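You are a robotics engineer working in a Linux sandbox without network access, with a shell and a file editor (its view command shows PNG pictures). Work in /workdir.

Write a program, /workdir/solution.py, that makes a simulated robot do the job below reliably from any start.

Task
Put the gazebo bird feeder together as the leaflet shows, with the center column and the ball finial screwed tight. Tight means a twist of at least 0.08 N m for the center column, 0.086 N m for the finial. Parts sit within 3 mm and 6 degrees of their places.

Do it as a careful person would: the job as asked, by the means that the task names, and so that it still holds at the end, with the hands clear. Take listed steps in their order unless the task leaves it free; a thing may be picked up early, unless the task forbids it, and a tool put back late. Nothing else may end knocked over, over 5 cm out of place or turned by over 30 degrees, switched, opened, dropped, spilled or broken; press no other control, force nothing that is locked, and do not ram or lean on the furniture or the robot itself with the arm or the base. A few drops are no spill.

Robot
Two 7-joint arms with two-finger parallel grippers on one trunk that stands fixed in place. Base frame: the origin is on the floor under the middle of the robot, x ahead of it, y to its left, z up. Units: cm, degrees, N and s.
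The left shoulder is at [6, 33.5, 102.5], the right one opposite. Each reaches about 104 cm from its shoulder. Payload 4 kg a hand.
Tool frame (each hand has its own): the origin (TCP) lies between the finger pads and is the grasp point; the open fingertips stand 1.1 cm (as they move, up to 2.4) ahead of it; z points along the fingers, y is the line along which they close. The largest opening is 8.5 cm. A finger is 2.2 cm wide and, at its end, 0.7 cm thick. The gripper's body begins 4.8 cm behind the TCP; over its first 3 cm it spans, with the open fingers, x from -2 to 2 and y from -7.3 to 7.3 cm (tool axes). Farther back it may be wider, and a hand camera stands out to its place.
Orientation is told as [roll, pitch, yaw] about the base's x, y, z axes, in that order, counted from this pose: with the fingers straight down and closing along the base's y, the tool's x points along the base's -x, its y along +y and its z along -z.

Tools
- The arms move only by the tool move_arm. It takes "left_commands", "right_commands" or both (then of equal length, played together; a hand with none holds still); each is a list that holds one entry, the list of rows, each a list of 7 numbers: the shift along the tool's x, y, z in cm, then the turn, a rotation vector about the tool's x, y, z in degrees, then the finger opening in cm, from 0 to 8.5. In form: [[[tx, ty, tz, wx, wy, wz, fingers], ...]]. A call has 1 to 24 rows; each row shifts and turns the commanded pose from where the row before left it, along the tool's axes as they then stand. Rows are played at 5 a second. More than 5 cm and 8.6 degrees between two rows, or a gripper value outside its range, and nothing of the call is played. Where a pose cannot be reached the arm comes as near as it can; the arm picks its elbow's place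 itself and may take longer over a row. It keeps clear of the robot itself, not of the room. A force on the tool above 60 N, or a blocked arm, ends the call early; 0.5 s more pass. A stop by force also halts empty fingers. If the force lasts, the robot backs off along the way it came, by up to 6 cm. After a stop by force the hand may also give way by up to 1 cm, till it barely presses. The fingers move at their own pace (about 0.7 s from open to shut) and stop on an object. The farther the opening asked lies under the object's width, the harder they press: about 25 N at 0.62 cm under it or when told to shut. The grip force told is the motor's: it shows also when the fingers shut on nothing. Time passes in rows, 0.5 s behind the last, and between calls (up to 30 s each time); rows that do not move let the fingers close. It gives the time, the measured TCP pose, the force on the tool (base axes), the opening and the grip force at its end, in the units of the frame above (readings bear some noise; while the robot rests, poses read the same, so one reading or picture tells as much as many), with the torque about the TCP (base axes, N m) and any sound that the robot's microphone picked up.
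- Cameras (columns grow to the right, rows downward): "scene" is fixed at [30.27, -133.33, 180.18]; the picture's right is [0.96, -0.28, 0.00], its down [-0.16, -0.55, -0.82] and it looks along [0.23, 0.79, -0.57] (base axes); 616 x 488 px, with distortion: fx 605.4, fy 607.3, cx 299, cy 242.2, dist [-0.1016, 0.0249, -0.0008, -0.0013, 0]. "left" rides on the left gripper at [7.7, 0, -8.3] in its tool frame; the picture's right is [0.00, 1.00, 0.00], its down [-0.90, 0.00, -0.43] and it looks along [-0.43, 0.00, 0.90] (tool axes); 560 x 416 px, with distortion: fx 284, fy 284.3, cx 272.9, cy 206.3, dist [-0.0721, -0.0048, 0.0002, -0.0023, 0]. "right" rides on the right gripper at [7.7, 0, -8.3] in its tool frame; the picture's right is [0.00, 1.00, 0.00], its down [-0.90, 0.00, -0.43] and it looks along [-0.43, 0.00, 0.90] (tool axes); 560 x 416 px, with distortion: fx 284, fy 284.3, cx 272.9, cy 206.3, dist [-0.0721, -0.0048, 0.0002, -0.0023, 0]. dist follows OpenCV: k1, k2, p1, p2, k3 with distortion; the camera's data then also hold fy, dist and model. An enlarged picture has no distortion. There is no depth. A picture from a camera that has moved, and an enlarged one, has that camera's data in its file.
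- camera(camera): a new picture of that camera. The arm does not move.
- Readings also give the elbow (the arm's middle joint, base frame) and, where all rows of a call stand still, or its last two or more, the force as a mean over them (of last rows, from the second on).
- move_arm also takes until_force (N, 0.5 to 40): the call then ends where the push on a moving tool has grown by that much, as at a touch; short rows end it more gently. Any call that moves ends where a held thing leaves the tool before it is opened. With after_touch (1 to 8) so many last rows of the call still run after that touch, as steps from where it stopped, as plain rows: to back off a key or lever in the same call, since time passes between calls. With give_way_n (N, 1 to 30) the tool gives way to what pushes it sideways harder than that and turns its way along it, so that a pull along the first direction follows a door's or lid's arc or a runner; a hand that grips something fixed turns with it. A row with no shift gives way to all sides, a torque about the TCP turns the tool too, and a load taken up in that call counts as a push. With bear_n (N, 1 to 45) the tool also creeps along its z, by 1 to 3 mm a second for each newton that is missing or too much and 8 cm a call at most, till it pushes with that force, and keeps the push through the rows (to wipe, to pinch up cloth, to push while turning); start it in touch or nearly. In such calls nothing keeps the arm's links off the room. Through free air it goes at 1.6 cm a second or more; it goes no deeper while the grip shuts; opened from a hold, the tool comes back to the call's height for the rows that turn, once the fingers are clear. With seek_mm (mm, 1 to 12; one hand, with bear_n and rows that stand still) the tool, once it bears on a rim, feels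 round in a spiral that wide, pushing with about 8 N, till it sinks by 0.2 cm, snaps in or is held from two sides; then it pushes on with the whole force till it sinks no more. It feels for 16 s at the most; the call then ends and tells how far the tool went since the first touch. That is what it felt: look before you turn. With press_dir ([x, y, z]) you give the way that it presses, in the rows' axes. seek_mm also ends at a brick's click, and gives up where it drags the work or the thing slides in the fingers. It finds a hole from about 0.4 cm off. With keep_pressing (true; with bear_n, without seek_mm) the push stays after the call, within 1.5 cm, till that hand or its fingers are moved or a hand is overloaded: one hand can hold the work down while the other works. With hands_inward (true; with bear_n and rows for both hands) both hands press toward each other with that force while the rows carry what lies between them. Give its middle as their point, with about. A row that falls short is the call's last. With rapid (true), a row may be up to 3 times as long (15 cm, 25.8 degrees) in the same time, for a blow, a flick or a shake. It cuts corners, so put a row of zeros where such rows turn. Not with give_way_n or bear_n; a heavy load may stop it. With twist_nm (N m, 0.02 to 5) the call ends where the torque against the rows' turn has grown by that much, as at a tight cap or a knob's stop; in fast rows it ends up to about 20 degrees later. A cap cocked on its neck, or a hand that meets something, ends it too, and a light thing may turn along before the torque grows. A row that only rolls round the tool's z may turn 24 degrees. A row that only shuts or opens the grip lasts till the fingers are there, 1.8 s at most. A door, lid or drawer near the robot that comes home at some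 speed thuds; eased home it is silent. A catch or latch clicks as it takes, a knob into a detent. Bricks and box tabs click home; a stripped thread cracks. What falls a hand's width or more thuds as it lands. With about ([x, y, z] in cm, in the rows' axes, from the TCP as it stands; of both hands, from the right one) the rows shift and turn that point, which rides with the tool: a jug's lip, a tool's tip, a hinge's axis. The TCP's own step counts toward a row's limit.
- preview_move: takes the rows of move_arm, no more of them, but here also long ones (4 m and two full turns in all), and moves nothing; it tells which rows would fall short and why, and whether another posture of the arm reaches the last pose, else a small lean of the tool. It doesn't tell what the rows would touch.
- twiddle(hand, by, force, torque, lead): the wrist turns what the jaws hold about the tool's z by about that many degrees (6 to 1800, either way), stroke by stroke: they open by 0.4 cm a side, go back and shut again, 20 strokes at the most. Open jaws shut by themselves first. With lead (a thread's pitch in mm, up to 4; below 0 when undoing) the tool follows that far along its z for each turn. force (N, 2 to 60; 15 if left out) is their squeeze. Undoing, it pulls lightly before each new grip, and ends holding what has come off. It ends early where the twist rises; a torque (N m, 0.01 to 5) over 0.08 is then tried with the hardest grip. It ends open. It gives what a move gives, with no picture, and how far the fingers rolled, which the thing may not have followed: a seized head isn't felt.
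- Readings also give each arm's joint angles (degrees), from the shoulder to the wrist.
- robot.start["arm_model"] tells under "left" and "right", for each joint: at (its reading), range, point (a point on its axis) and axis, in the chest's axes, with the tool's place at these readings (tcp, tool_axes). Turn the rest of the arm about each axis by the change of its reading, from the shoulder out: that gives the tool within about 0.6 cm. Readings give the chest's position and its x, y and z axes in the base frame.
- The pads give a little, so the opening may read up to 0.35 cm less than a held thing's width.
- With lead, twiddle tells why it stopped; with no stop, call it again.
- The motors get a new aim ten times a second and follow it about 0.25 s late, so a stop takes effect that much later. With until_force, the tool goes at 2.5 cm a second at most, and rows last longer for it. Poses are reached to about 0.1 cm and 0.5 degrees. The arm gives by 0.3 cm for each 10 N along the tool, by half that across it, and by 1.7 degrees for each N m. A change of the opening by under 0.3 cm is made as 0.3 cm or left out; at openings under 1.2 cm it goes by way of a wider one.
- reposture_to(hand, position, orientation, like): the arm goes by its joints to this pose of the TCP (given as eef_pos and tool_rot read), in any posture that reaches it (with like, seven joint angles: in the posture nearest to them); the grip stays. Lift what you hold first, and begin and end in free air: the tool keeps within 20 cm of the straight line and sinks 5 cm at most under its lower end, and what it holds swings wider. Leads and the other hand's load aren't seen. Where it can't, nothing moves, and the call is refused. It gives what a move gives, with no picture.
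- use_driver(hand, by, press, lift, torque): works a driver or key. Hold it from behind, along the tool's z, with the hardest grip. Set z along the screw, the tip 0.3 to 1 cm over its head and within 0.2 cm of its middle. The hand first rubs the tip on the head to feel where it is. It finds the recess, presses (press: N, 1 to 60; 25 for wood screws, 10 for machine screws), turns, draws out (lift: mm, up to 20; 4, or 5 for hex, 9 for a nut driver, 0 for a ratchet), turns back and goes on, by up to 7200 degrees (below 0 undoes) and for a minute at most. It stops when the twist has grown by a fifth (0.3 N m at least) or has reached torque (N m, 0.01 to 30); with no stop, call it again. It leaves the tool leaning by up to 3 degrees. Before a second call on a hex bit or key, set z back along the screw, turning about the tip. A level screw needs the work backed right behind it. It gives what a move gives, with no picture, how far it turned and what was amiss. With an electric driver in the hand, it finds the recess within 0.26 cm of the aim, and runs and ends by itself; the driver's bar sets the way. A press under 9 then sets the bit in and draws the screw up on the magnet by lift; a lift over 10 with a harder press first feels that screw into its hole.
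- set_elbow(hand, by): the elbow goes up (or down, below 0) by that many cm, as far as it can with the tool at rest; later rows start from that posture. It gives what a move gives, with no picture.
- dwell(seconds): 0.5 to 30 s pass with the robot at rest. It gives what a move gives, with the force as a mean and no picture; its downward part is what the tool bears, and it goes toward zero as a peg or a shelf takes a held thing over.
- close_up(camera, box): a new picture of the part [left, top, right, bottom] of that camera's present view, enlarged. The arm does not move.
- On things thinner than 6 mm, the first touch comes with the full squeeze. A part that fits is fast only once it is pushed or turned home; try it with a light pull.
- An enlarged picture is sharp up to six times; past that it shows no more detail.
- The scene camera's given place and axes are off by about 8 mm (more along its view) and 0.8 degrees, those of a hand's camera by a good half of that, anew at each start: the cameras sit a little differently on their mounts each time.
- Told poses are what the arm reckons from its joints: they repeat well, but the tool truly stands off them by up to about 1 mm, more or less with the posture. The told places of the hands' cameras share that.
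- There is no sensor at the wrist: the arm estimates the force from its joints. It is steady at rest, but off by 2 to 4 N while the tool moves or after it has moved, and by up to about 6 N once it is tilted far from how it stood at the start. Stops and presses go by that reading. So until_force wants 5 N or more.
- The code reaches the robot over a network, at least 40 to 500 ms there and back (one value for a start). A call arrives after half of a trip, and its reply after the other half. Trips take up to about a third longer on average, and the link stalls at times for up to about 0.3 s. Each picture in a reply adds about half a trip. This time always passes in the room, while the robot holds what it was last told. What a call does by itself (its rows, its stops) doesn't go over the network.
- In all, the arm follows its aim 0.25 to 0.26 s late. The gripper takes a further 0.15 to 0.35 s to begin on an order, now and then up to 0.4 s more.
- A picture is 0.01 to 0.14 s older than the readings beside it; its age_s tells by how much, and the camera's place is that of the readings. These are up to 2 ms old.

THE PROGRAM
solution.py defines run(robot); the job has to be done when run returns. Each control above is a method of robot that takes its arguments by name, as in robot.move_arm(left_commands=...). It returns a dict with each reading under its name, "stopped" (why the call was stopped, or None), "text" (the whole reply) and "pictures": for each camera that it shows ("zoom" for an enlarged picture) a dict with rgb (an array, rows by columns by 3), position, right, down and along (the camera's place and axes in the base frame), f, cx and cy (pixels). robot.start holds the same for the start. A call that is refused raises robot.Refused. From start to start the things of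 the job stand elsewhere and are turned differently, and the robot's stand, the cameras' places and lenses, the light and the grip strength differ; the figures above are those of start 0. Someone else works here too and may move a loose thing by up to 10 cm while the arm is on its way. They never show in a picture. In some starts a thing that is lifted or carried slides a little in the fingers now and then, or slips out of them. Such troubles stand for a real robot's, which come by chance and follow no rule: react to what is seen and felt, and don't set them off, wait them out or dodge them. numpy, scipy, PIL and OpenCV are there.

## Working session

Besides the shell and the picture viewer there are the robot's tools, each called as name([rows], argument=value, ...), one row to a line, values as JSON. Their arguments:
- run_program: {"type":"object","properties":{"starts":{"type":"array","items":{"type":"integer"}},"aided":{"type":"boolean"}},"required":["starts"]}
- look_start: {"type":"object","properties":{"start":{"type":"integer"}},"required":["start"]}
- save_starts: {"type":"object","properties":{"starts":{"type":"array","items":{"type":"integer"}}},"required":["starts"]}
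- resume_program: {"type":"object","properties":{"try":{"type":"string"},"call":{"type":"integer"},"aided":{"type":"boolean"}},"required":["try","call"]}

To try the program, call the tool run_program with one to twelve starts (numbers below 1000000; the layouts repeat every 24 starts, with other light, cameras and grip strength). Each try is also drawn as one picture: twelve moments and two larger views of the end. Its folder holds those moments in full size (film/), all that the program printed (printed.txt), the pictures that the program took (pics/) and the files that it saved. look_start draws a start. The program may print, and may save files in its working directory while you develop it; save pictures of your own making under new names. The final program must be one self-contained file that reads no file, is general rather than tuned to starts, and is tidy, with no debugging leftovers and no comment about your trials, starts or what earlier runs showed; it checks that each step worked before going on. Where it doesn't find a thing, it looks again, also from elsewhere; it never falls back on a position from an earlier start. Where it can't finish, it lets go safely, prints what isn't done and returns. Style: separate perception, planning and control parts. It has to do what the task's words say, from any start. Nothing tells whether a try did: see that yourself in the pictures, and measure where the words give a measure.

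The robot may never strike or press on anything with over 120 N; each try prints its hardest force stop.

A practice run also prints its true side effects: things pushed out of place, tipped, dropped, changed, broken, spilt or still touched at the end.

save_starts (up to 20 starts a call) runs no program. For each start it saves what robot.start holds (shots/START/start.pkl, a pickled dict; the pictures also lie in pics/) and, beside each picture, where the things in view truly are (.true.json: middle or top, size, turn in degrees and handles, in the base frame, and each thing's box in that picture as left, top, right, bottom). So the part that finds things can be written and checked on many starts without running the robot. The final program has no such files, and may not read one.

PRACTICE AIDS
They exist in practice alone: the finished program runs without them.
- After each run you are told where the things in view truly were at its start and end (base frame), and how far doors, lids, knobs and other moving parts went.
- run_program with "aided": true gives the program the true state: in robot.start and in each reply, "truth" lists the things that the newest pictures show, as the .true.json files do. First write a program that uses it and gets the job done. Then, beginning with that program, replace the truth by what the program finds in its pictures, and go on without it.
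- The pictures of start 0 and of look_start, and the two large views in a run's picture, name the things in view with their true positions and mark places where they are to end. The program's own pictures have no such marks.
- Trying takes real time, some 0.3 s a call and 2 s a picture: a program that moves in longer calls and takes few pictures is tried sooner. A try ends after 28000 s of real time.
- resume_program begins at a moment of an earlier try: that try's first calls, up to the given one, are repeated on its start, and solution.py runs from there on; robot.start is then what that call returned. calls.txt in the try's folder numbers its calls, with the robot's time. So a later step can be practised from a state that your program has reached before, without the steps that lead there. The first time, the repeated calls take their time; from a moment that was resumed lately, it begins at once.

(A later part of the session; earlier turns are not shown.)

```bash
cd /workdir && sed -n 312,342p src/30_planning.py; cat src/50_job.py
```

```text
                plans.append(first)
        if any(plan.cost < 5 + 4 * toppled(part) for plan in plans):
            break
    if plans or stages == 1:
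        return min(plans, key=lambda plan: plan.cost, default=None)
    stopovers = [second.part.frame for second in sorted(onward, key=lambda plan: plan.cost)[:4]]
    return next(filter(None, (plan_aside(part, frame, LIFT, things, later, 1) for frame in stopovers)), None)


def plan_put_down(side, tool, part, grasp, things):
    """A free place on the table for the part as it sits in the hand, or None."""
    places = itertools.chain.from_iterable(free_places(part, things))
    return next((frame for frame in sorted(places, key=lambda frame: unsteadiness(part.kind, frame))
                 if plan_place(side, tool, part, grasp, frame, LIFT, things) is not None), None)


def hooks(part, way):
    """Grasps, in the outer frame, that put the shut fingertips just behind a part that is to go that way."""
    hand, skin = hand_kind(0).shape, part.skin
    for azimuth, tilt, depth in itertools.product(range(0, 360, 30), (0, 20, 40, 55), (1.2, 2.2)):
        tool = tool_frame(part.middle, way + azimuth, tilt) * Frame(UP * -fingertip(0))
        tool = tool.shifted(UP * (max(np.ptp(skin[:, 2]) - depth, 0.3) - headroom(hand, tool)))
        tools = tool.shifted(along(-heading(way), np.arange(0, 13, 0.2)))
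        hook = next((t for t in tools if hand.distance(t.into(skin)).min() > 0.3), tool)
        yield Grasp(hook, 0, 0, 4 / depth + tilt / 30)


def taking_cost(part, things):
    """What it costs to take the part; much more where it lies within reach but hemmed in."""
    return min(pick_costs(part, things).min(), pick_costs(part, []).min() + 12)

# ======================================================================================================
# The job
# ======================================================================================================

LOOKOUTS = [[((64, 16, 102), 85, 5), ((58, 16, 112), 0, 27), ((60, 10, 102), -135, 5)],
            [((52, 34, 103), -100, 5), ((72, 34, 104), 20, 30), ((68, 4, 104), -30, 30)]]
NUDGES = [np.zeros(3)] * 2 + [*(0.08 * heading(np.array([0, 180, 90, 270]))), *(0.16 * heading(SIX_WAYS + 30))]
SEEN, GLIMPSED = 0.45, 0.3
ATTEMPTS = 7
TROUBLES = (Mishap, ValueError, LookupError)


class Job:
    """Knows where everything is, and puts the feeder together step by step.

    A thing is loose, rides in a rack or on the base, or is missing. Strays are parts that have left their first
    place, so that they may have come to lie any way.
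    """

    def __init__(self, robot):
        self.arms = Rig(robot).arms
        self.missing = [Thing(kind, Frame())
                        for kind in (BASE, RING, ROOF, RAILING_RACK, POST_RACK, TUBE, FINIAL, LEAFLET)]
        self.base = self.missing[0]
        self.loose, self.strays = [], set()
        self.steps, self.fitted = list(STEPS), {}
        self.part = self.origin = None
        self.setbacks = 0

    @property
    def things(self):
        return families(self.loose)

    @property
    def step(self):
        return self.steps[0]

    @property
    def seat(self):
        return self.base.frame * self.step.seat

    def spare(self, kind):
        return [thing for thing in self.things if thing.kind is kind and thing not in self.base.riders]

    def carrier(self, part):
        return next(thing for thing in self.loose + self.missing if part in thing.family)

    def single_out(self, part):
        """Count the part as a thing of its own, no longer as a rider."""
        self.strays.add(part)
        if self.carrier(part) is not part:
            self.carrier(part).riders.remove(part)
            self.loose.append(part)

    # Looking

    def look_around(self, lookouts):
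        views, lowest = [], self.seat.out(self.step.kind.shape.corners)[:, 2].max() + 5
        for side, arm in self.arms.items():
            if not arm.load:
                home = tool_frame(parked(side).p, 0)
                for (x, y, z), azimuth, tilt in lookouts:
                    if azimuth < 0 < arm.tool.yaw * SIDES[side] - 90:
                        arm.glide(home, 4.5)
                    arm.glide(tool_frame((x, y * SIDES[side], max(z, lowest)), azimuth * SIDES[side], tilt), 4.5)
                    views.append(arm.look())
                arm.glide(home, 4.5)
                arm.park(self.things)
        return views

    def look_closely(self, thing):
        """Views of a thing and of what lies around it, from all sides."""
        views, things = [], self.things + [thing]
        for side, arm in self.arms.items():
            if not arm.load:
                for lookout in plan_tour(side, thing, [view.camera.p for view in views], things, arm.other.limbs):
                    arm.travel(lookout, things)
                    views.append(arm.look(np.vstack([thing.skin + shift for shift in polygon(7, 0)])))
                arm.park(things)
        return [view for view in views if view]

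    def survey(self):
        """Calibrate the cameras and find the kit."""
        for arm in self.arms.values():
            arm.reposture()
        views = self.look_around(LOOKOUTS[0])
        calibrate(views)
        self.take_stock(views)

    def take_stock(self, views):
        """See which things are still in their places, and look for the others, also from elsewhere."""
        resting = [thing for thing in self.loose if all(thing is not arm.load for arm in self.arms.values())]
        for thing in resting:
            share, count = confirm(thing, views, self.things)
            if self.may_have_fallen(thing) or share < SEEN and (count > 30 or thing is self.part):
                self.loose.remove(thing)
                self.missing.append(thing)
        if not self.find_missing(views) and not self.find_missing(views + self.look_around(LOOKOUTS[1])):
            self.strays.update(thing for thing in resting if thing in self.missing and not thing.kind.contents)
            raise Mishap(f"the {self.missing[0].kind.name} is nowhere to be seen")
        rider = self.lost_rider(views)
        if rider:
            if rider in self.fitted:
                self.steps.insert(0, self.fitted.pop(rider))
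            self.single_out(rider)
            self.take_stock(views)

    def lost_rider(self, views):
        """The part in work if it has left its rack, or one of those fitted last that has left its seat, or None."""
        if self.part and self.part not in self.loose and support([self.part], views, self.things)[0] < GLIMPSED:
            return self.part
        for part in [part for part in self.base.riders if part.kind is self.base.riders[-1].kind]:
            share, count = support([part], views, self.things)
            if share < 0.2 and count > 100:
                return part
        return None

    def may_have_fallen(self, thing):
        return thing in self.strays and thing is not self.base and (thing is self.part or thing in self.missing)

    def find_missing(self, views):
        for thing in sorted(self.missing, key=lambda thing: (self.may_have_fallen(thing), -len(thing.skin))):
            last_seen = thing.frame
            share = find(thing, views, self.things)
            if self.may_have_fallen(thing):
                share = self.trace(thing, last_seen, views)
            if share >= SEEN:
                self.missing.remove(thing)
                self.loose.append(thing)
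            else:
                thing.move_to(last_seen)
        return not self.missing

    def trace(self, part, start, views):
        """Find out how a part has landed: roughly from the views, and then from close by. Gives its support."""
        hints, overviews = [part.frame, start], views[::len(LOOKOUTS[0])]
        if part is self.part:
            hints += [self.origin, self.seat, self.seat.shifted(UP * self.step.thread)]
        if find_fallen(part, start, hints, views, self.things) < SEEN:
            part.move_to(start.shifted(UP * -headroom(part.kind.shape, start)))
        return find_fallen(part, start, hints, self.look_closely(part) + overviews, self.things)

    def observe(self, arm):
        """Views of the base and the part in work: from the working hand, and from the other where it sees them."""
        watcher = arm.other
        lookout = plan_lookout(watcher.side, watcher.tool, self.part, self.things + [arm.hand], arm.limbs)
        if lookout is not None:
            watcher.glide(lookout)
        points = skins([self.part] + self.base.family)
        return [view for view in (arm.look(points), watcher.look(points)) if view]

    def track_base(self, views, *guesses):
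        track([(Guess.resting(self.base, 0.15, 1), Guess.resting(self.base, 0.8, 12)), *guesses], views, self.things)
        if support(self.base.family, views, self.things)[0] < SEEN:
            raise Mishap("the base is not where it was")

    def measure(self, arm):
        """See how the held part stands to the base."""
        views = self.observe(arm)
        self.track_base(views, arm.load_guesses)
        if find_held(arm.load, arm.tool, views, self.things) < GLIMPSED:
            raise Mishap(f"the {arm.load.kind.name} sits oddly in the fingers")

    def inspect(self, arm):
        """See that the part stands over its seat, and give how high."""
        part, views = self.part, self.observe(arm)
        height = part.frame.p[2] - self.seat.p[2]
        self.track_base(views)
        part.move_to(self.seat.shifted(UP * height))
        upright = Guess(part, part.frame, (0.06, 0.06, 0.3, 0.4, 0.4, 1))
        if self.step.thread:
            search(upright, views, self.things)
        else:
            track([(upright, Guess(part, part.frame, (0.2, 0.2, 0.6, 3, 3, 3)))], views, self.things)
        if support([part], views, self.things)[0] < GLIMPSED or not self.seated(part):
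            raise Mishap(f"the {part.kind.name} does not sit in its place")
        return part.frame.p[2] - self.seat.p[2]

    def seated(self, part):
        """Whether the part sits in the present step's seat, or on its thread if it has one."""
        offset = self.seat.inverse() * part.frame
        return max(length(offset.p[:2]), abs(offset.p[2])) < 0.27 + self.step.thread and arccos(offset.z[2]) < 5

    # Handling

    def approach(self, transfer):
        """Go to a part, look where exactly it is, and bring the fingers to it."""
        arm, part = self.arms[transfer.side], transfer.part
        carrier, hold = self.carrier(part), part.frame.inverse() * transfer.pick
        self.part, self.origin, self.setbacks = part, part.frame, 0
        arm.other.park(self.things)
        arm.opening = transfer.grasp.opening
        arm.travel(transfer.pick * STAND_OFF, self.things)
        arm.raise_elbow()
        views = [arm.look(np.vstack([part.skin, near(skins(carrier.family), part.middle, 9)]))]
        track([(Guess.resting(carrier, 0.15, 1), Guess.resting(carrier, 0.8, 6))], views, self.things)
        if support(carrier.family, views, self.things)[0] < SEEN:
            raise Mishap(f"the {part.kind.name} is not where it was")
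        arm.close_in(part.frame * hold, transfer.grasp)
        return arm

    def take(self, transfer):
        part, hold = transfer.part, transfer.part.frame.inverse() * transfer.pick
        arm = self.approach(transfer)
        if not arm.grip():
            raise Mishap(f"the fingers did not close on the {part.kind.name}")
        self.single_out(part)
        miss = arm.tool.inverse() * part.frame * hold
        part.move_to(arm.tool * Frame(miss.p * (1, 0, 1), turn(turn_of(miss.R) * Y_AXIS)) * hold.inverse())
        arm.load = part
        return arm

    def placing(self, arm, goal, rise):
        place = plan_place(arm.side, arm.tool, arm.load, arm.grasp, goal, rise, self.things)
        if place is None:
            raise Mishap(f"the {arm.load.kind.name} sits too badly in the fingers")
        return place

    def carry(self, arm, place, rise):
        arm.travel(place.shifted(UP * rise), self.things)
        arm.raise_elbow()

    def fetch(self, transfer, rise):
        arm = self.take(transfer)
        arm.glide(arm.tool.shifted(UP * LIFT), 0.7)
        self.carry(arm, transfer.place, rise)
        return arm

    def set_down(self, arm, goal):
        """Lower the held part onto the table, and leave it there."""
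        part, known = arm.load, True
        if part is not self.base:
            views = self.observe(arm)
            track([arm.load_guesses], views, self.things)
            known = find_held(part, arm.tool, views, self.things) > GLIMPSED
            self.carry(arm, self.placing(arm, goal, LIFT), LIFT)
        place = self.placing(arm, goal, 0).shifted(UP * -0.1)
        if not (arm.feel(place, 7, 0.3) or arm.feel(place, 7, 0.3)) and arm.tool.p[2] > place.p[2] + 1 and known:
            raise Mishap(f"the {part.kind.name} does not come down onto the table")
        arm.leave()
        part.move_to(goal)
        if not known:
            raise Mishap(f"the {part.kind.name} may have come down any way")

    def put_down(self, arm):
        goal = plan_put_down(arm.side, arm.tool, arm.load, arm.grasp, self.things)
        if goal is None:
            raise Mishap(f"there is no room to put the {arm.load.kind.name} down")
        self.carry(arm, self.placing(arm, goal, LIFT), LIFT)
        self.set_down(arm, goal)

    def insert(self, arm):
        """Lower the held part onto its seat, looking again and trying a hair aside where it catches."""
        part, step = arm.load, self.step
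        poise = step.engage + 0.7
        self.measure(arm)
        place = self.placing(arm, self.seat, step.entry)
        arm.travel(place.shifted(UP * step.entry), self.things)
        for height in (step.entry - 0.6, poise):
            station = place.shifted(UP * height)
            if not (arm.feel(station, 8) or arm.feel(station, 6)):
                raise Mishap(f"the {part.kind.name} met something on its way down")
        for nudge in NUDGES:
            self.measure(arm)
            place = self.placing(arm, self.seat, step.entry).shifted(nudge)
            foot = (place * arm.tool.inverse() * part.frame).p
            arm.glide(place.shifted(UP * (poise - 0.15)), 0.4)
            arm.glide(arm.tool.shifted(foot + UP * (step.engage + 0.2) - part.frame.p), 0.2)
            arm.feel(arm.tool.shifted(foot - UP * 0.25 - part.frame.p), 6, 0.15)
            if self.seated(part):
                return arm.leave()
            arm.glide(arm.tool.shifted(UP * max(poise + foot[2] - part.frame.p[2], 0.7)), 0.4)
        raise Mishap(f"the {part.kind.name} does not go into its seat")

    def screw(self):
        """Turn the part down in rounds, until it has had its due turns and has given three signs of being tight.

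        A sign is a round on the seat that takes it no deeper, or that takes the twist asked for more than the first.
        """
        step, plan = self.step, plan_strokes(self.part, self.things)
        if plan is None:
            raise Mishap(f"no hand can turn the {step.kind.name}")
        side, grasp, hold, sweep = plan
        arm = self.arms[side]
        arm.other.park(self.things)
        arm.opening = grasp.opening
        self.carry(arm, Frame(self.part.frame.p) * spin(-sweep) * hold * STAND_OFF, 0)
        height, turns, due, signs, torques = self.inspect(arm), 0, 0, 0, []
        while turns < step.turns + 8:
            axis, far = Frame(self.seat.p + UP * height), height > 0.25
            if far or not turns:
                due = turns + step.turns * height / step.thread + 1
            strokes = round((720 if far else 360) / sweep)
            arm.close_in(axis * spin(-sweep) * hold, grasp)
            torques.append(arm.wind(axis, hold, sweep, strokes))
            arm.leave()
            turns += strokes * sweep / 360
            before, height = height, self.inspect(arm)
            if height < 0.2:
                signs += int(before - height < 0.04) + int(torques[-1] - torques[0] > step.twist)
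            if signs >= 3 and turns >= due:
                return
        raise Mishap(f"the {step.kind.name} does not screw down")

    # The order of work

    def make_room(self):
        """Shift the base to where the arms reach it well, with the finial out of its way."""
        shift = plan_site(self.base, self.steps, [t for t in self.things if t.kind is not FINIAL])
        cleared = self.clear_site(shift.goal if shift else self.base.frame)
        if not cleared:
            shift = plan_site(self.base, self.steps, self.things)
        if shift:
            arm = self.take(shift)
            arm.glide(arm.tool.shifted(UP * 0.6), 0.3)
            arm.glide((shift.goal * self.base.frame.inverse() * arm.tool).shifted(UP * 0.6), 1.0)
            self.set_down(arm, shift.goal)
            if not cleared:
                self.clear_site(shift.goal)

    def clear_site(self, site):
        """Set the finial aside if the base would meet it on its way to the site or hem it in. Tells if it is clear."""
        last, (finial,) = STEPS[-1], self.spare(FINIAL)
        swept = [Thing(BASE, frame) for frame in between(self.base.frame, site, 3)]
        later = swept + [t for t in self.things if t is not finial and t not in self.base.family] \
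            + [Thing(step.kind, site * step.seat) for step in STEPS[:-1]]
        direct = clearance(FINIAL.shape, finial.frame[None], skins(swept))[0] > 2.5 \
            and plan_step([last], site, later, [finial])
        if direct and direct.cost < 4:
            return True
        return self.set_aside(finial, site * last.seat, last.entry, later) or bool(direct)

    def set_aside(self, part, goal, rise, later):
        transfer = plan_aside(part, goal, rise, self.things, later)
        if transfer:
            self.set_down(self.fetch(transfer, LIFT), transfer.goal)
        return bool(transfer)

    def rake(self, part):
        """Draw a fallen part into the open, and see where it has come to rest. Tells whether that could be tried."""
        transfer = plan_rake(part, self.things)
        if transfer:
            arm = self.approach(transfer)
            start = arm.tool
            self.single_out(part)
            arm.feel(start.shifted(transfer.place.p - transfer.pick.p), 12, 0.3)
            part.move(Frame(arm.tool.p - start.p))
            self.recover()
        return bool(transfer)

    def lay_anew(self, part):
        if toppled(part) and not at_hand(part, self.things):
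            return self.rake(part)
        return self.set_aside(part, self.seat, self.step.entry, [thing for thing in self.things if thing is not part])

    def plan_fetch(self):
        """How to fetch the next part, a stray first. If no hand can, it is laid down anew or the base is shifted."""
        parts = self.spare(self.step.kind)
        for part in [part for part in parts if part in self.strays]:
            for tries_left in (2, 1, 0):
                transfer = plan_step(self.steps[:1], self.base.frame, self.things, [part])
                if transfer and transfer.cost < 5 or not (tries_left and toppled(part) and self.lay_anew(part)):
                    break
            if transfer:
                return transfer
        for remedy in (self.make_room, lambda: self.lay_anew(parts[0]), None):
            transfer = plan_step(self.steps, self.base.frame, self.things, parts)
            if transfer:
                return transfer
            if remedy:
                remedy()
        raise Mishap(f"no hand can bring the {self.step.kind.name} to its seat")

    def fit_part(self):
        """Bring the next part to its seat, screw it down if it has a thread, and see that it sits there."""
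        step, sitting = self.step, [part for part in self.spare(self.step.kind) if self.seated(part)]
        arm = next((arm for arm in self.arms.values() if arm.load), self.arms["left"])
        if arm.load:
            self.carry(arm, self.placing(arm, self.seat, step.entry), step.entry)
        elif sitting:
            self.part = sitting[0]
        else:
            arm = self.fetch(self.plan_fetch(), step.entry)
        if arm.load:
            self.insert(arm)
        if step.turns:
            self.screw()
        else:
            self.inspect(arm)
        self.part.move_to(self.seat)
        self.loose.remove(self.part)
        self.base.riders.append(self.part)
        self.fitted[self.part] = self.steps.pop(0)
        self.part = None

    def withdraw(self):
        """Bring both hands up and out of the way. A part that is only being carried stays in its hand."""
        for arm in sorted(self.arms.values(), key=lambda arm: arm.tool.p[2]):
            if arm.grasp and arm.load in (None, self.base):
                arm.leave()
            arm.rise()
            arm.park(self.things)

    def recover(self):
        """After a mishap: withdraw, see where everything is now, and put down a part that gives trouble again."""
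        self.withdraw()
        self.take_stock(self.look_around(LOOKOUTS[0]))
        self.setbacks += 1
        for arm in self.arms.values():
            if arm.load and (self.setbacks > 1 or arm.load.kind is not self.step.kind):
                self.put_down(arm)

    def persist(self, action):
        for attempt in range(1, ATTEMPTS + 1):
            try:
                if attempt > 1:
                    self.recover()
                return action()
            except TROUBLES as trouble:
                if attempt == ATTEMPTS:
                    raise
                print(f"Looking again, as {trouble}.")

    def assemble(self):
        while self.steps:
            self.persist(self.fit_part)

    def stand_clear(self):
        """End with empty hands, away from the work."""
        for _ in range(3):
            with contextlib.suppress(*TROUBLES):
                self.withdraw()
                for arm in self.arms.values():
                    if arm.load:
                        self.put_down(arm)
                        self.withdraw()
                return

    def run(self):
        try:
            self.persist(self.survey)
            self.persist(self.make_room)
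            self.assemble()
            print("The bird feeder is put together.")
        except TROUBLES as trouble:
            print(f"Stopped, as {trouble}. Not done: {', '.join(step.kind.name for step in self.steps)}.")
        self.stand_clear()


def run(robot):
    Job(robot).run()
```

```bash
cd /workdir && cat src/40_control.py; cat dev/tail.py; ls runs/055_start186 | head -50; wc -l runs/055_start186/log.txt
```

```text
# ======================================================================================================
# Control
# ======================================================================================================

READING_ZERO = np.diag([-1.0, 1.0, -1.0])
PICTURE_SIZE = np.array([560, 416])
LENS_FOCAL, LENS_CENTRE, LENS_BEND = 284.0, (272.9, 206.3), -0.072
WIDE_BOX = (30, 0, 530, 330)
SQUEEZE = 1.0
PACE, CARRYING_PACE = 3.5, 1.4
LONGEST_LEG = 28.0
ALOFT = 120.0
INLAND = (16.0, 0.0, -3.0)
ELBOW_SWIVEL = 2


class Mishap(Exception):
    """Something did not go as planned, so that the robot has to look again before it goes on."""


class Rig:
    """The robot with its latest readings."""

    def __init__(self, robot):
        self.robot, self.reading = robot, dict(robot.start)
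        self.mounts = {side: np.zeros(6) for side in SIDES}
        self.arms = {side: Arm(self, side) for side in SIDES}

    def call(self, control, **arguments):
        """Use one of the robot's controls. What the hands hold is taken to move with them."""
        before = [(arm, arm.tool) for arm in self.arms.values() if arm.load]
        try:
            reply = getattr(self.robot, control)(**arguments)
        except self.robot.Refused as refusal:
            raise Mishap(f"{control} was refused: {refusal}") from refusal
        self.reading.update(reply)
        for arm, tool in before:
            arm.load.move(arm.tool * tool.inverse())
        return reply


class Arm:
    """One arm with its gripper and camera."""

    def __init__(self, rig, side):
        self.rig, self.side = rig, side
        self.opening = min(self.width, 8.5)
        self.load = self.grasp = None

    def reading(self, name):
        return np.array(self.rig.reading[f"{self.side}_{name}"], float)

    @property
    def other(self):
        return next(arm for arm in self.rig.arms.values() if arm is not self)

    @property
    def tool(self):
        axes = Rotation.from_euler("xyz", self.reading("tool_rot"), degrees=True).as_matrix() @ READING_ZERO
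        return Frame(self.reading("eef_pos"), axes)

    @property
    def width(self):
        return float(self.reading("grip_width"))

    @property
    def joints(self):
        return self.reading("joint angles")

    @property
    def hand(self):
        return Thing(hand_kind(round(min(self.width, 8.5), 1)), self.tool)

    @property
    def limbs(self):
        return limbs(self.side, self.tool, self.reading("elbow"))

    @property
    def load_guesses(self):
        """That the load sits in the fingers as it did, and that it has slid."""
        return Guess.held(self.load, self.tool, 0.06, 0.6), Guess.held(self.load, self.tool, 0.5, 6)

    def look(self, points=None):
        """A view of the points, or a wide one. Gives None where they lie outside the camera's field."""
        frame = WIDE_BOX
        if points is not None:
            local = (self.tool * CAMERA_ON_TOOL).into(points)
            rays = local[:, :2] / np.maximum(local[:, 2:], 0.55 * length(local[:, :2])[:, None])
            pixels = rays * (1 + LENS_BEND * length(rays)[:, None] ** 2) * LENS_FOCAL + LENS_CENTRE
            pixels = pixels[((pixels > 0) & (pixels < PICTURE_SIZE)).all(1)]
            if len(pixels) < 10:
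                return None
            middle, half = (pixels.min(0) + pixels.max(0)) / 2, np.maximum(np.ptp(pixels, axis=0) / 2 + 8, 36)
            frame = (*np.maximum(middle - half, 0), *np.minimum(middle + half, PICTURE_SIZE))
        reply = self.rig.call("close_up", camera=self.side, box=[int(edge) for edge in frame])
        return View(reply["pictures"]["zoom"], self.side, self.rig.mounts, [self.hand, self.other.hand])

    def play(self, tools, **stops):
        """Move as from the first of the tool placements through the others. Gives why it was stopped, or None."""
        steps = tools[:-1].inverse() * tools[1:]
        rows = np.c_[steps.p, turn_of(steps.R), np.full(len(steps), self.opening)]
        for chunk in np.array_split(rows, -(-len(rows) // 24)):
            reply = self.rig.call("move_arm", **{f"{self.side}_commands": [chunk.tolist()]}, **stops)
            self.check_load()
            if reply["stopped"]:
                return reply["stopped"]
        return None

    def check_load(self):
        if self.load and self.width < self.grasp.width - 0.45:
            name, self.load = self.load.kind.name, None
            raise Mishap(f"the {name} slipped out of the fingers")

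    def glide(self, goal, pace=PACE, **stops):
        """Move straight to the goal, at most pace cm a row, starting and ending gently."""
        start = self.tool
        rows = max(length(goal.p - start.p) / pace, length(turn_of(goal.R @ start.R.T)) / min(8.0, 4 * pace))
        ramp = [] if stops or rows < 1 else [0.3, 0.7]
        shares = np.cumsum([0.0] + ramp + [1.0] * int(np.ceil(max(rows - len(ramp), 0.1))) + ramp[::-1])
        return self.play(between(start, goal, shares / shares[-1]), **stops)

    def feel(self, goal, force=10, pace=0.5):
        """Move straight to the goal until something resists. Tells whether the hand got there."""
        self.glide(goal, pace, until_force=force)
        return length(self.tool.p - goal.p) < 0.35

    def travel(self, goal, things):
        """Go to the goal by a way that is clear of the things and of the other hand."""
        things = [thing for thing in things if thing is not self.load] + [self.other.hand]
        for _ in range(3):
            if effort(self.tool, goal) < 1.0:
                return
            hand = hand_kind(round(min(max(self.width, self.opening), 8.5), 1)).shape
            route = Trip(self.side, self.tool, goal, hand, self.load, things, self.other.limbs).plan()
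            if route is None:
                raise Mishap(f"the {self.side} hand has no clear way")
            if not self.follow(route):
                self.reposture()
        if effort(self.tool, goal) > 1.5:
            raise Mishap(f"the {self.side} hand fell short")

    def follow(self, route):
        """Go along the route in short legs, between which the elbow is kept up. Tells whether the hand got through."""
        for corner in route:
            for station in between(self.tool, corner, int(effort(self.tool, corner) / LONGEST_LEG) + 1):
                self.raise_elbow(tolerance=35)
                if self.glide(station, CARRYING_PACE if self.load else PACE):
                    raise Mishap(f"the {self.side} hand was stopped on its way")
                if effort(self.tool, station) > 1.5:
                    return False
        return True

    def rise(self):
        """Go straight up, above everything on the table if the arm reaches that high."""
        tools = self.tool.shifted(along(UP, np.arange(parked(self.side).p[2] - self.tool.p[2], 0, -2)))
        tools = tools[posture(self.side, tools)[1] < 70]
        if len(tools):
            self.glide(tools[0], 2.0)

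    def reposture(self):
        """Rise, swing the whole arm higher still about its shoulder, and go by the joints to the parked posture."""
        self.rise()
        pivot = shoulder(self.side)
        swings = along(unit(np.cross(self.tool.p - pivot, UP)), np.linspace(0, max(ALOFT - self.tool.p[2], 0), 20))
        self.play(Frame(pivot, turn(swings)) * self.tool.shifted(-pivot))
        for joints in np.linspace(self.joints, posture(self.side, parked(self.side))[0], 7)[1:]:
            goal = reached_by(self.side, joints)
            angles = Rotation.from_matrix(goal.R @ READING_ZERO).as_euler("xyz", degrees=True)
            self.rig.call("reposture_to", hand=self.side, position=goal.p.tolist(), orientation=angles.tolist(),
                          like=joints.tolist())
            self.check_load()

    def raise_elbow(self, tolerance=20):
        if abs(self.joints[ELBOW_SWIVEL]) > tolerance:
            self.rig.call("set_elbow", hand=self.side, by=30)

    def park(self, things):
        """Go out of the other hand's way. A load waits well over the table."""
        self.travel(parked(self.side).shifted(INLAND if self.load else 0), things)
        if not self.load:
            self.set_fingers(8.5)
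        self.raise_elbow()
        if abs(self.joints - posture(self.side, self.tool)[0]).max() > 45:
            self.reposture()

    def set_fingers(self, opening):
        if opening != self.opening or abs(self.width - opening) > 0.3:
            self.opening = opening
            self.play(spin(np.zeros(2)))

    def close_in(self, goal, grasp):
        """Bring the open fingers around a part, the last bit in short moves that make up for the arm's lag."""
        self.grasp = grasp
        for short in (2.5, 0.6, 0):
            station = goal * Frame(UP * -short)
            if not (self.feel(station) or self.feel(station)):
                raise Mishap(f"the {self.side} hand's fingers met something")

    def grip(self):
        """Close on a part and tell whether it is there, as wide as it should be."""
        width = self.grasp.width
        self.set_fingers(round(width - SQUEEZE, 2) if width > 2 else 0.0)
        return -0.45 < self.width - width < 0.3

    def let_go(self):
        self.load = None
        self.set_fingers(self.grasp.opening)

    def leave(self):
        """Let go, and draw the hand back along its fingers."""
        self.let_go()
        self.glide(self.tool * STAND_OFF, 1.2)
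        self.grasp = None

    def wind(self, axis, hold, sweep, strokes):
        """Turn what stands between the fingers clockwise about the upright axis, stroke by stroke, bearing down on it.

        Gives the mean torque about that axis at the ends of the strokes.
        """
        forth, torques = axis * spin(np.linspace(0, -sweep, int(sweep / 7.5) + 1)) * hold, []
        for _ in range(strokes):
            self.play(Frame.join([self.tool, forth[::-1]]))
            if length(self.tool.p - forth[0].p) > 0.2:
                self.glide(forth[0])
            ready = effort(self.tool, forth[0]) < 1.5 and self.grip()
            if not ready or self.play(Frame.join([forth[0], forth[1:].shifted(UP * -0.2)])):
                raise Mishap("a stroke of the screwing failed")
            torques.append(self.reading("wrist_torque")[2])
            self.let_go()
        return np.mean(torques)




# ---- dev hooks ----
import pickle, time, traceback
np.set_printoptions(precision=2,suppress=True,linewidth=220)
LOG=open('log.txt','w'); DEV={'n':0,'truth':[],'t0':time.time(),'views':[]}
TRUE={'base':'feeder base','eave ring':'eave ring','roof':'shingle roof','seed tube':'seed tube','post':'gazebo post','railing':'gazebo railing'}
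def log(*a): print(*a,file=LOG); LOG.flush()
def ang(f):
    a,r,p=Rotation.from_matrix(f.R@FINGERS_DOWN).as_euler('ZXY',degrees=True); return f'{a:.0f}/{-p:.1f}/{r:.1f}'
def err(t):
    c=[x for x in DEV['truth'] if x['name']==TRUE.get(t.kind.name)]
    if not c: return ''
    m=t.frame.p+t.frame.z*t.kind.shape.corners[:,2].max()/2
    x=min(c,key=lambda x:length(np.array(x['centre'])-m)); return f"ERR {m-x['centre']} yaw {wrap(t.frame.yaw-x['yaw'],t.kind.period) if t.kind.period else 0:.1f} truetilt {x['tilt']}"
def desc(t): return f'{t.kind.name} {t.frame.p} yaw {t.frame.yaw:.1f} lean {np.degrees(t.frame.z[:2]).round(1)}'
def pack(t): return (t.kind.name,np.array(t.frame.p),np.array(t.frame.R),[pack(r) for r in t.riders])
_call=Rig.call
def call(self,control,**k):
    r=_call(self,control,**k); DEV['n']+=1
    side=k.get('hand') or k.get('camera') or ('left' if 'left_commands' in k else 'right')
    if control=='close_up':
        if r.get('truth'):
            names={t['name'] for t in r['truth']}; DEV['truth']=(DEV['truth'] if DEV.get('last')=='close_up' else [])+r['truth']
        p=dict(r['pictures']['zoom']); p['rgb']=cv2.imencode('.png',p['rgb'])[1]
        pickle.dump(dict(pic=p,side=side,reading={a:b for a,b in self.reading.items() if a.startswith(('left_','right_'))},mounts=dict(self.mounts),truth=r.get('truth'),world=[pack(t) for t in DEV['job'].loose]),open('v%04d.pkl'%DEV['n'],'wb'))
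        log(DEV['n'],'   look',side[0],r['pictures']['zoom']['f'])
    else:
        a=self.arms[side]; extra=[x[:60] for x in r if not x.startswith(('left_','right_','chest')) and x not in('text','truth','pictures','time','stopped') and 'joints allow' not in x and not x.startswith('stopped')]; extra=[(x,str(r.get(x))[:80]) for x in extra]
        rows=k.get(side+'_commands')
        log(DEV['n'],'  ',side[0],f'{len(rows[0])}r' if rows else control,a.tool.p,ang(a.tool),'F',a.reading('contact_force').round(0),'Tz',a.reading('wrist_torque')[2],'g',a.width,round(float(a.reading('grip_force'))),'q',a.reading('joint angles').round().astype(int),'t',r.get('time'),(r['stopped'] or '')[:110].replace('the force on the tool changed by as much as was asked','FORCE').split('; the comm')[0],extra or '')
    DEV['last']=control
    return r
Rig.call=call
_track=track
def track(guesses,views,things):
    before=[g[0].thing.frame for g in guesses]; out=_track(guesses,views,things)
    for g,b in zip(guesses,before):
        t=g[0].thing; log('  track',desc(t),'moved',t.frame.p-b.p,turn_of(t.frame.R@b.R.T).round(1),'sup',[('%.2f/%d'%support(t.family,[v],things)) for v in views],err(t))
    return out
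def traced(cls,name):
    f=getattr(cls,name)
    def g(self,*a,**k):
        txt=[]
        for x in a:
            if isinstance(x,Transfer): txt.append(f'{x.side} {desc(x.part)} pick {ang(x.pick)} place {x.place.p} {ang(x.place)} cost {x.cost:.1f}')
            if isinstance(x,Step): txt.append(x.kind.name)
            if isinstance(x,Thing): txt.append(desc(x))
        if name=='fit_part': txt.append(self.step.kind.name)
        log('#',name,*txt,'| call',DEV['n'],'real %.0f'%(time.time()-DEV['t0']))
        if name in('fit_part','screw','make_room','recover'):
            pickle.dump(dict(world=[pack(t) for t in self.loose],missing=[pack(t) for t in self.missing],part=next((i for i,t in enumerate(families(self.loose+self.missing)) if t is self.part),None),origin=self.origin is not None and (np.array(self.origin.p),np.array(self.origin.R)),setbacks=self.setbacks,arms={s:(a.opening,a.load is not None,next(((k.name,i) for k,gs in GRASPS.items() for i,x in enumerate(gs) if x is a.grasp),None)) for s,a in self.arms.items()},mounts=self.arms['left'].rig.mounts,steps=[next(i for i,s in enumerate(STEPS) if s is x) for x in self.steps]),open('s%04d.pkl'%DEV['n'],'wb'))
        out=f(self,*a,**k)
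        if name=='inspect': o=self.seat.inverse()*self.part.frame; log('  INSPECT',self.part.kind.name,o.p.round(3).tolist(),turn_of(o.R).round(1))
        return out
    setattr(cls,name,g)
for n in ('survey','make_room','approach','rake','insert','screw','fit_part','set_aside','put_down','recover','take_stock','inspect'):
    if hasattr(Job,n): traced(Job,n)
_mi=Mishap.__init__
def mi(self,*a):
    _mi(self,*a); log('!!! MISHAP',*a,'| call',DEV['n']); k=('m',len(DEV['job'].steps)); DEV[k]=DEV.get(k,0)+1
    if DEV[k]>6: raise RuntimeError('dev abort')
_seated=Job.seated
def seated(self,part):
    out=_seated(self,part)
    if any(a.load is part for a in self.arms.values()): o=self.seat.inverse()*self.part.frame; log('  TRY',self.part.kind.name,o.p,wrap(o.yaw,60).round(1),np.degrees(o.z[:2]).round(1),out)
    return out
Job.seated=seated
Mishap.__init__=mi
def restore(job,state):
    K={k.name:k for k in (BASE,COLUMN,TUBE,RAILING,POST,RING,ROOF,FINIAL,RAILING_RACK,POST_RACK,LEAFLET)}
    def un(x):
        t=Thing(K[x[0]],Frame(x[1],x[2])); t.riders=[un(r) for r in x[3]]; return t
    job.loose=[un(x) for x in state['world']]; job.arms['left'].rig.mounts.update(state['mounts']); job.steps=[STEPS[i] for i in state['steps']]
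    job.missing=[un(x) for x in state['missing']]; every=families(job.loose+job.missing); job.base=next(t for t in every if t.kind is BASE)
    job.part=None if state['part'] is None else every[state['part']]; job.origin=Frame(*state['origin']) if state['origin'] else None; job.setbacks=state['setbacks']
    job.strays={t for t in job.loose if t is job.part}; job.fitted=dict(zip(job.base.riders,STEPS))
    for s,(o,l,g) in state['arms'].items():
        a=job.arms[s]; a.opening=o; a.load=job.part if l else None; a.grasp=g and GRASPS[K[g[0]]][g[1]]
_find=find
def find(thing,views,things):
    out=_find(thing,views,things); log('  find',desc(thing),out,err(thing)); return out
_ff=find_fallen
def find_fallen(thing,*a):
    DEV['quiet']=1; out=_ff(thing,*a); DEV['quiet']=0; log('  fallen',desc(thing),'tilt %.0f sup %.2f'%(arccos(thing.frame.z[2]),out),err(thing),'| call',DEV['n']); return out
_confirm=confirm
def confirm(thing,views,things):
    out=_confirm(thing,views,things); DEV.get('quiet') or log('  confirm',desc(thing),'%.2f/%d'%out,err(thing)); return out
RESUME=None
def run(robot):
    job=DEV['job']=Job(robot)
    try:
        if RESUME: RESUME(job)
        else: job.run()
    except Exception:
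        log(traceback.format_exc()); print(traceback.format_exc()[-400:])
    log('end real %.0f'%(time.time()-DEV['t0']))
calls.txt
film
film.png
log.txt
pics
printed.txt
s0036.pkl
s0075.pkl
s0099.pkl
s0228.pkl
s0258.pkl
s0266.pkl
s0302.pkl
s0325.pkl
s0365.pkl
s0392.pkl
s0405.pkl
s0432.pkl
s0456.pkl
solution.py
v0018.pkl
v0020.pkl
v0022.pkl
v0028.pkl
v0030.pkl
v0032.pkl
v0040.pkl
v0052.pkl
v0053.pkl
v0066.pkl
v0079.pkl
v0089.pkl
v0090.pkl
v0093.pkl
v0094.pkl
v0101.pkl
v0102.pkl
v0139.pkl
v0140.pkl
v0161.pkl
v0162.pkl
v0183.pkl
v0184.pkl
v0205.pkl
v0206.pkl
v0227.pkl
v0228.pkl
v0236.pkl
v0245.pkl
v0246.pkl
698 runs/055_start186/log.txt
```

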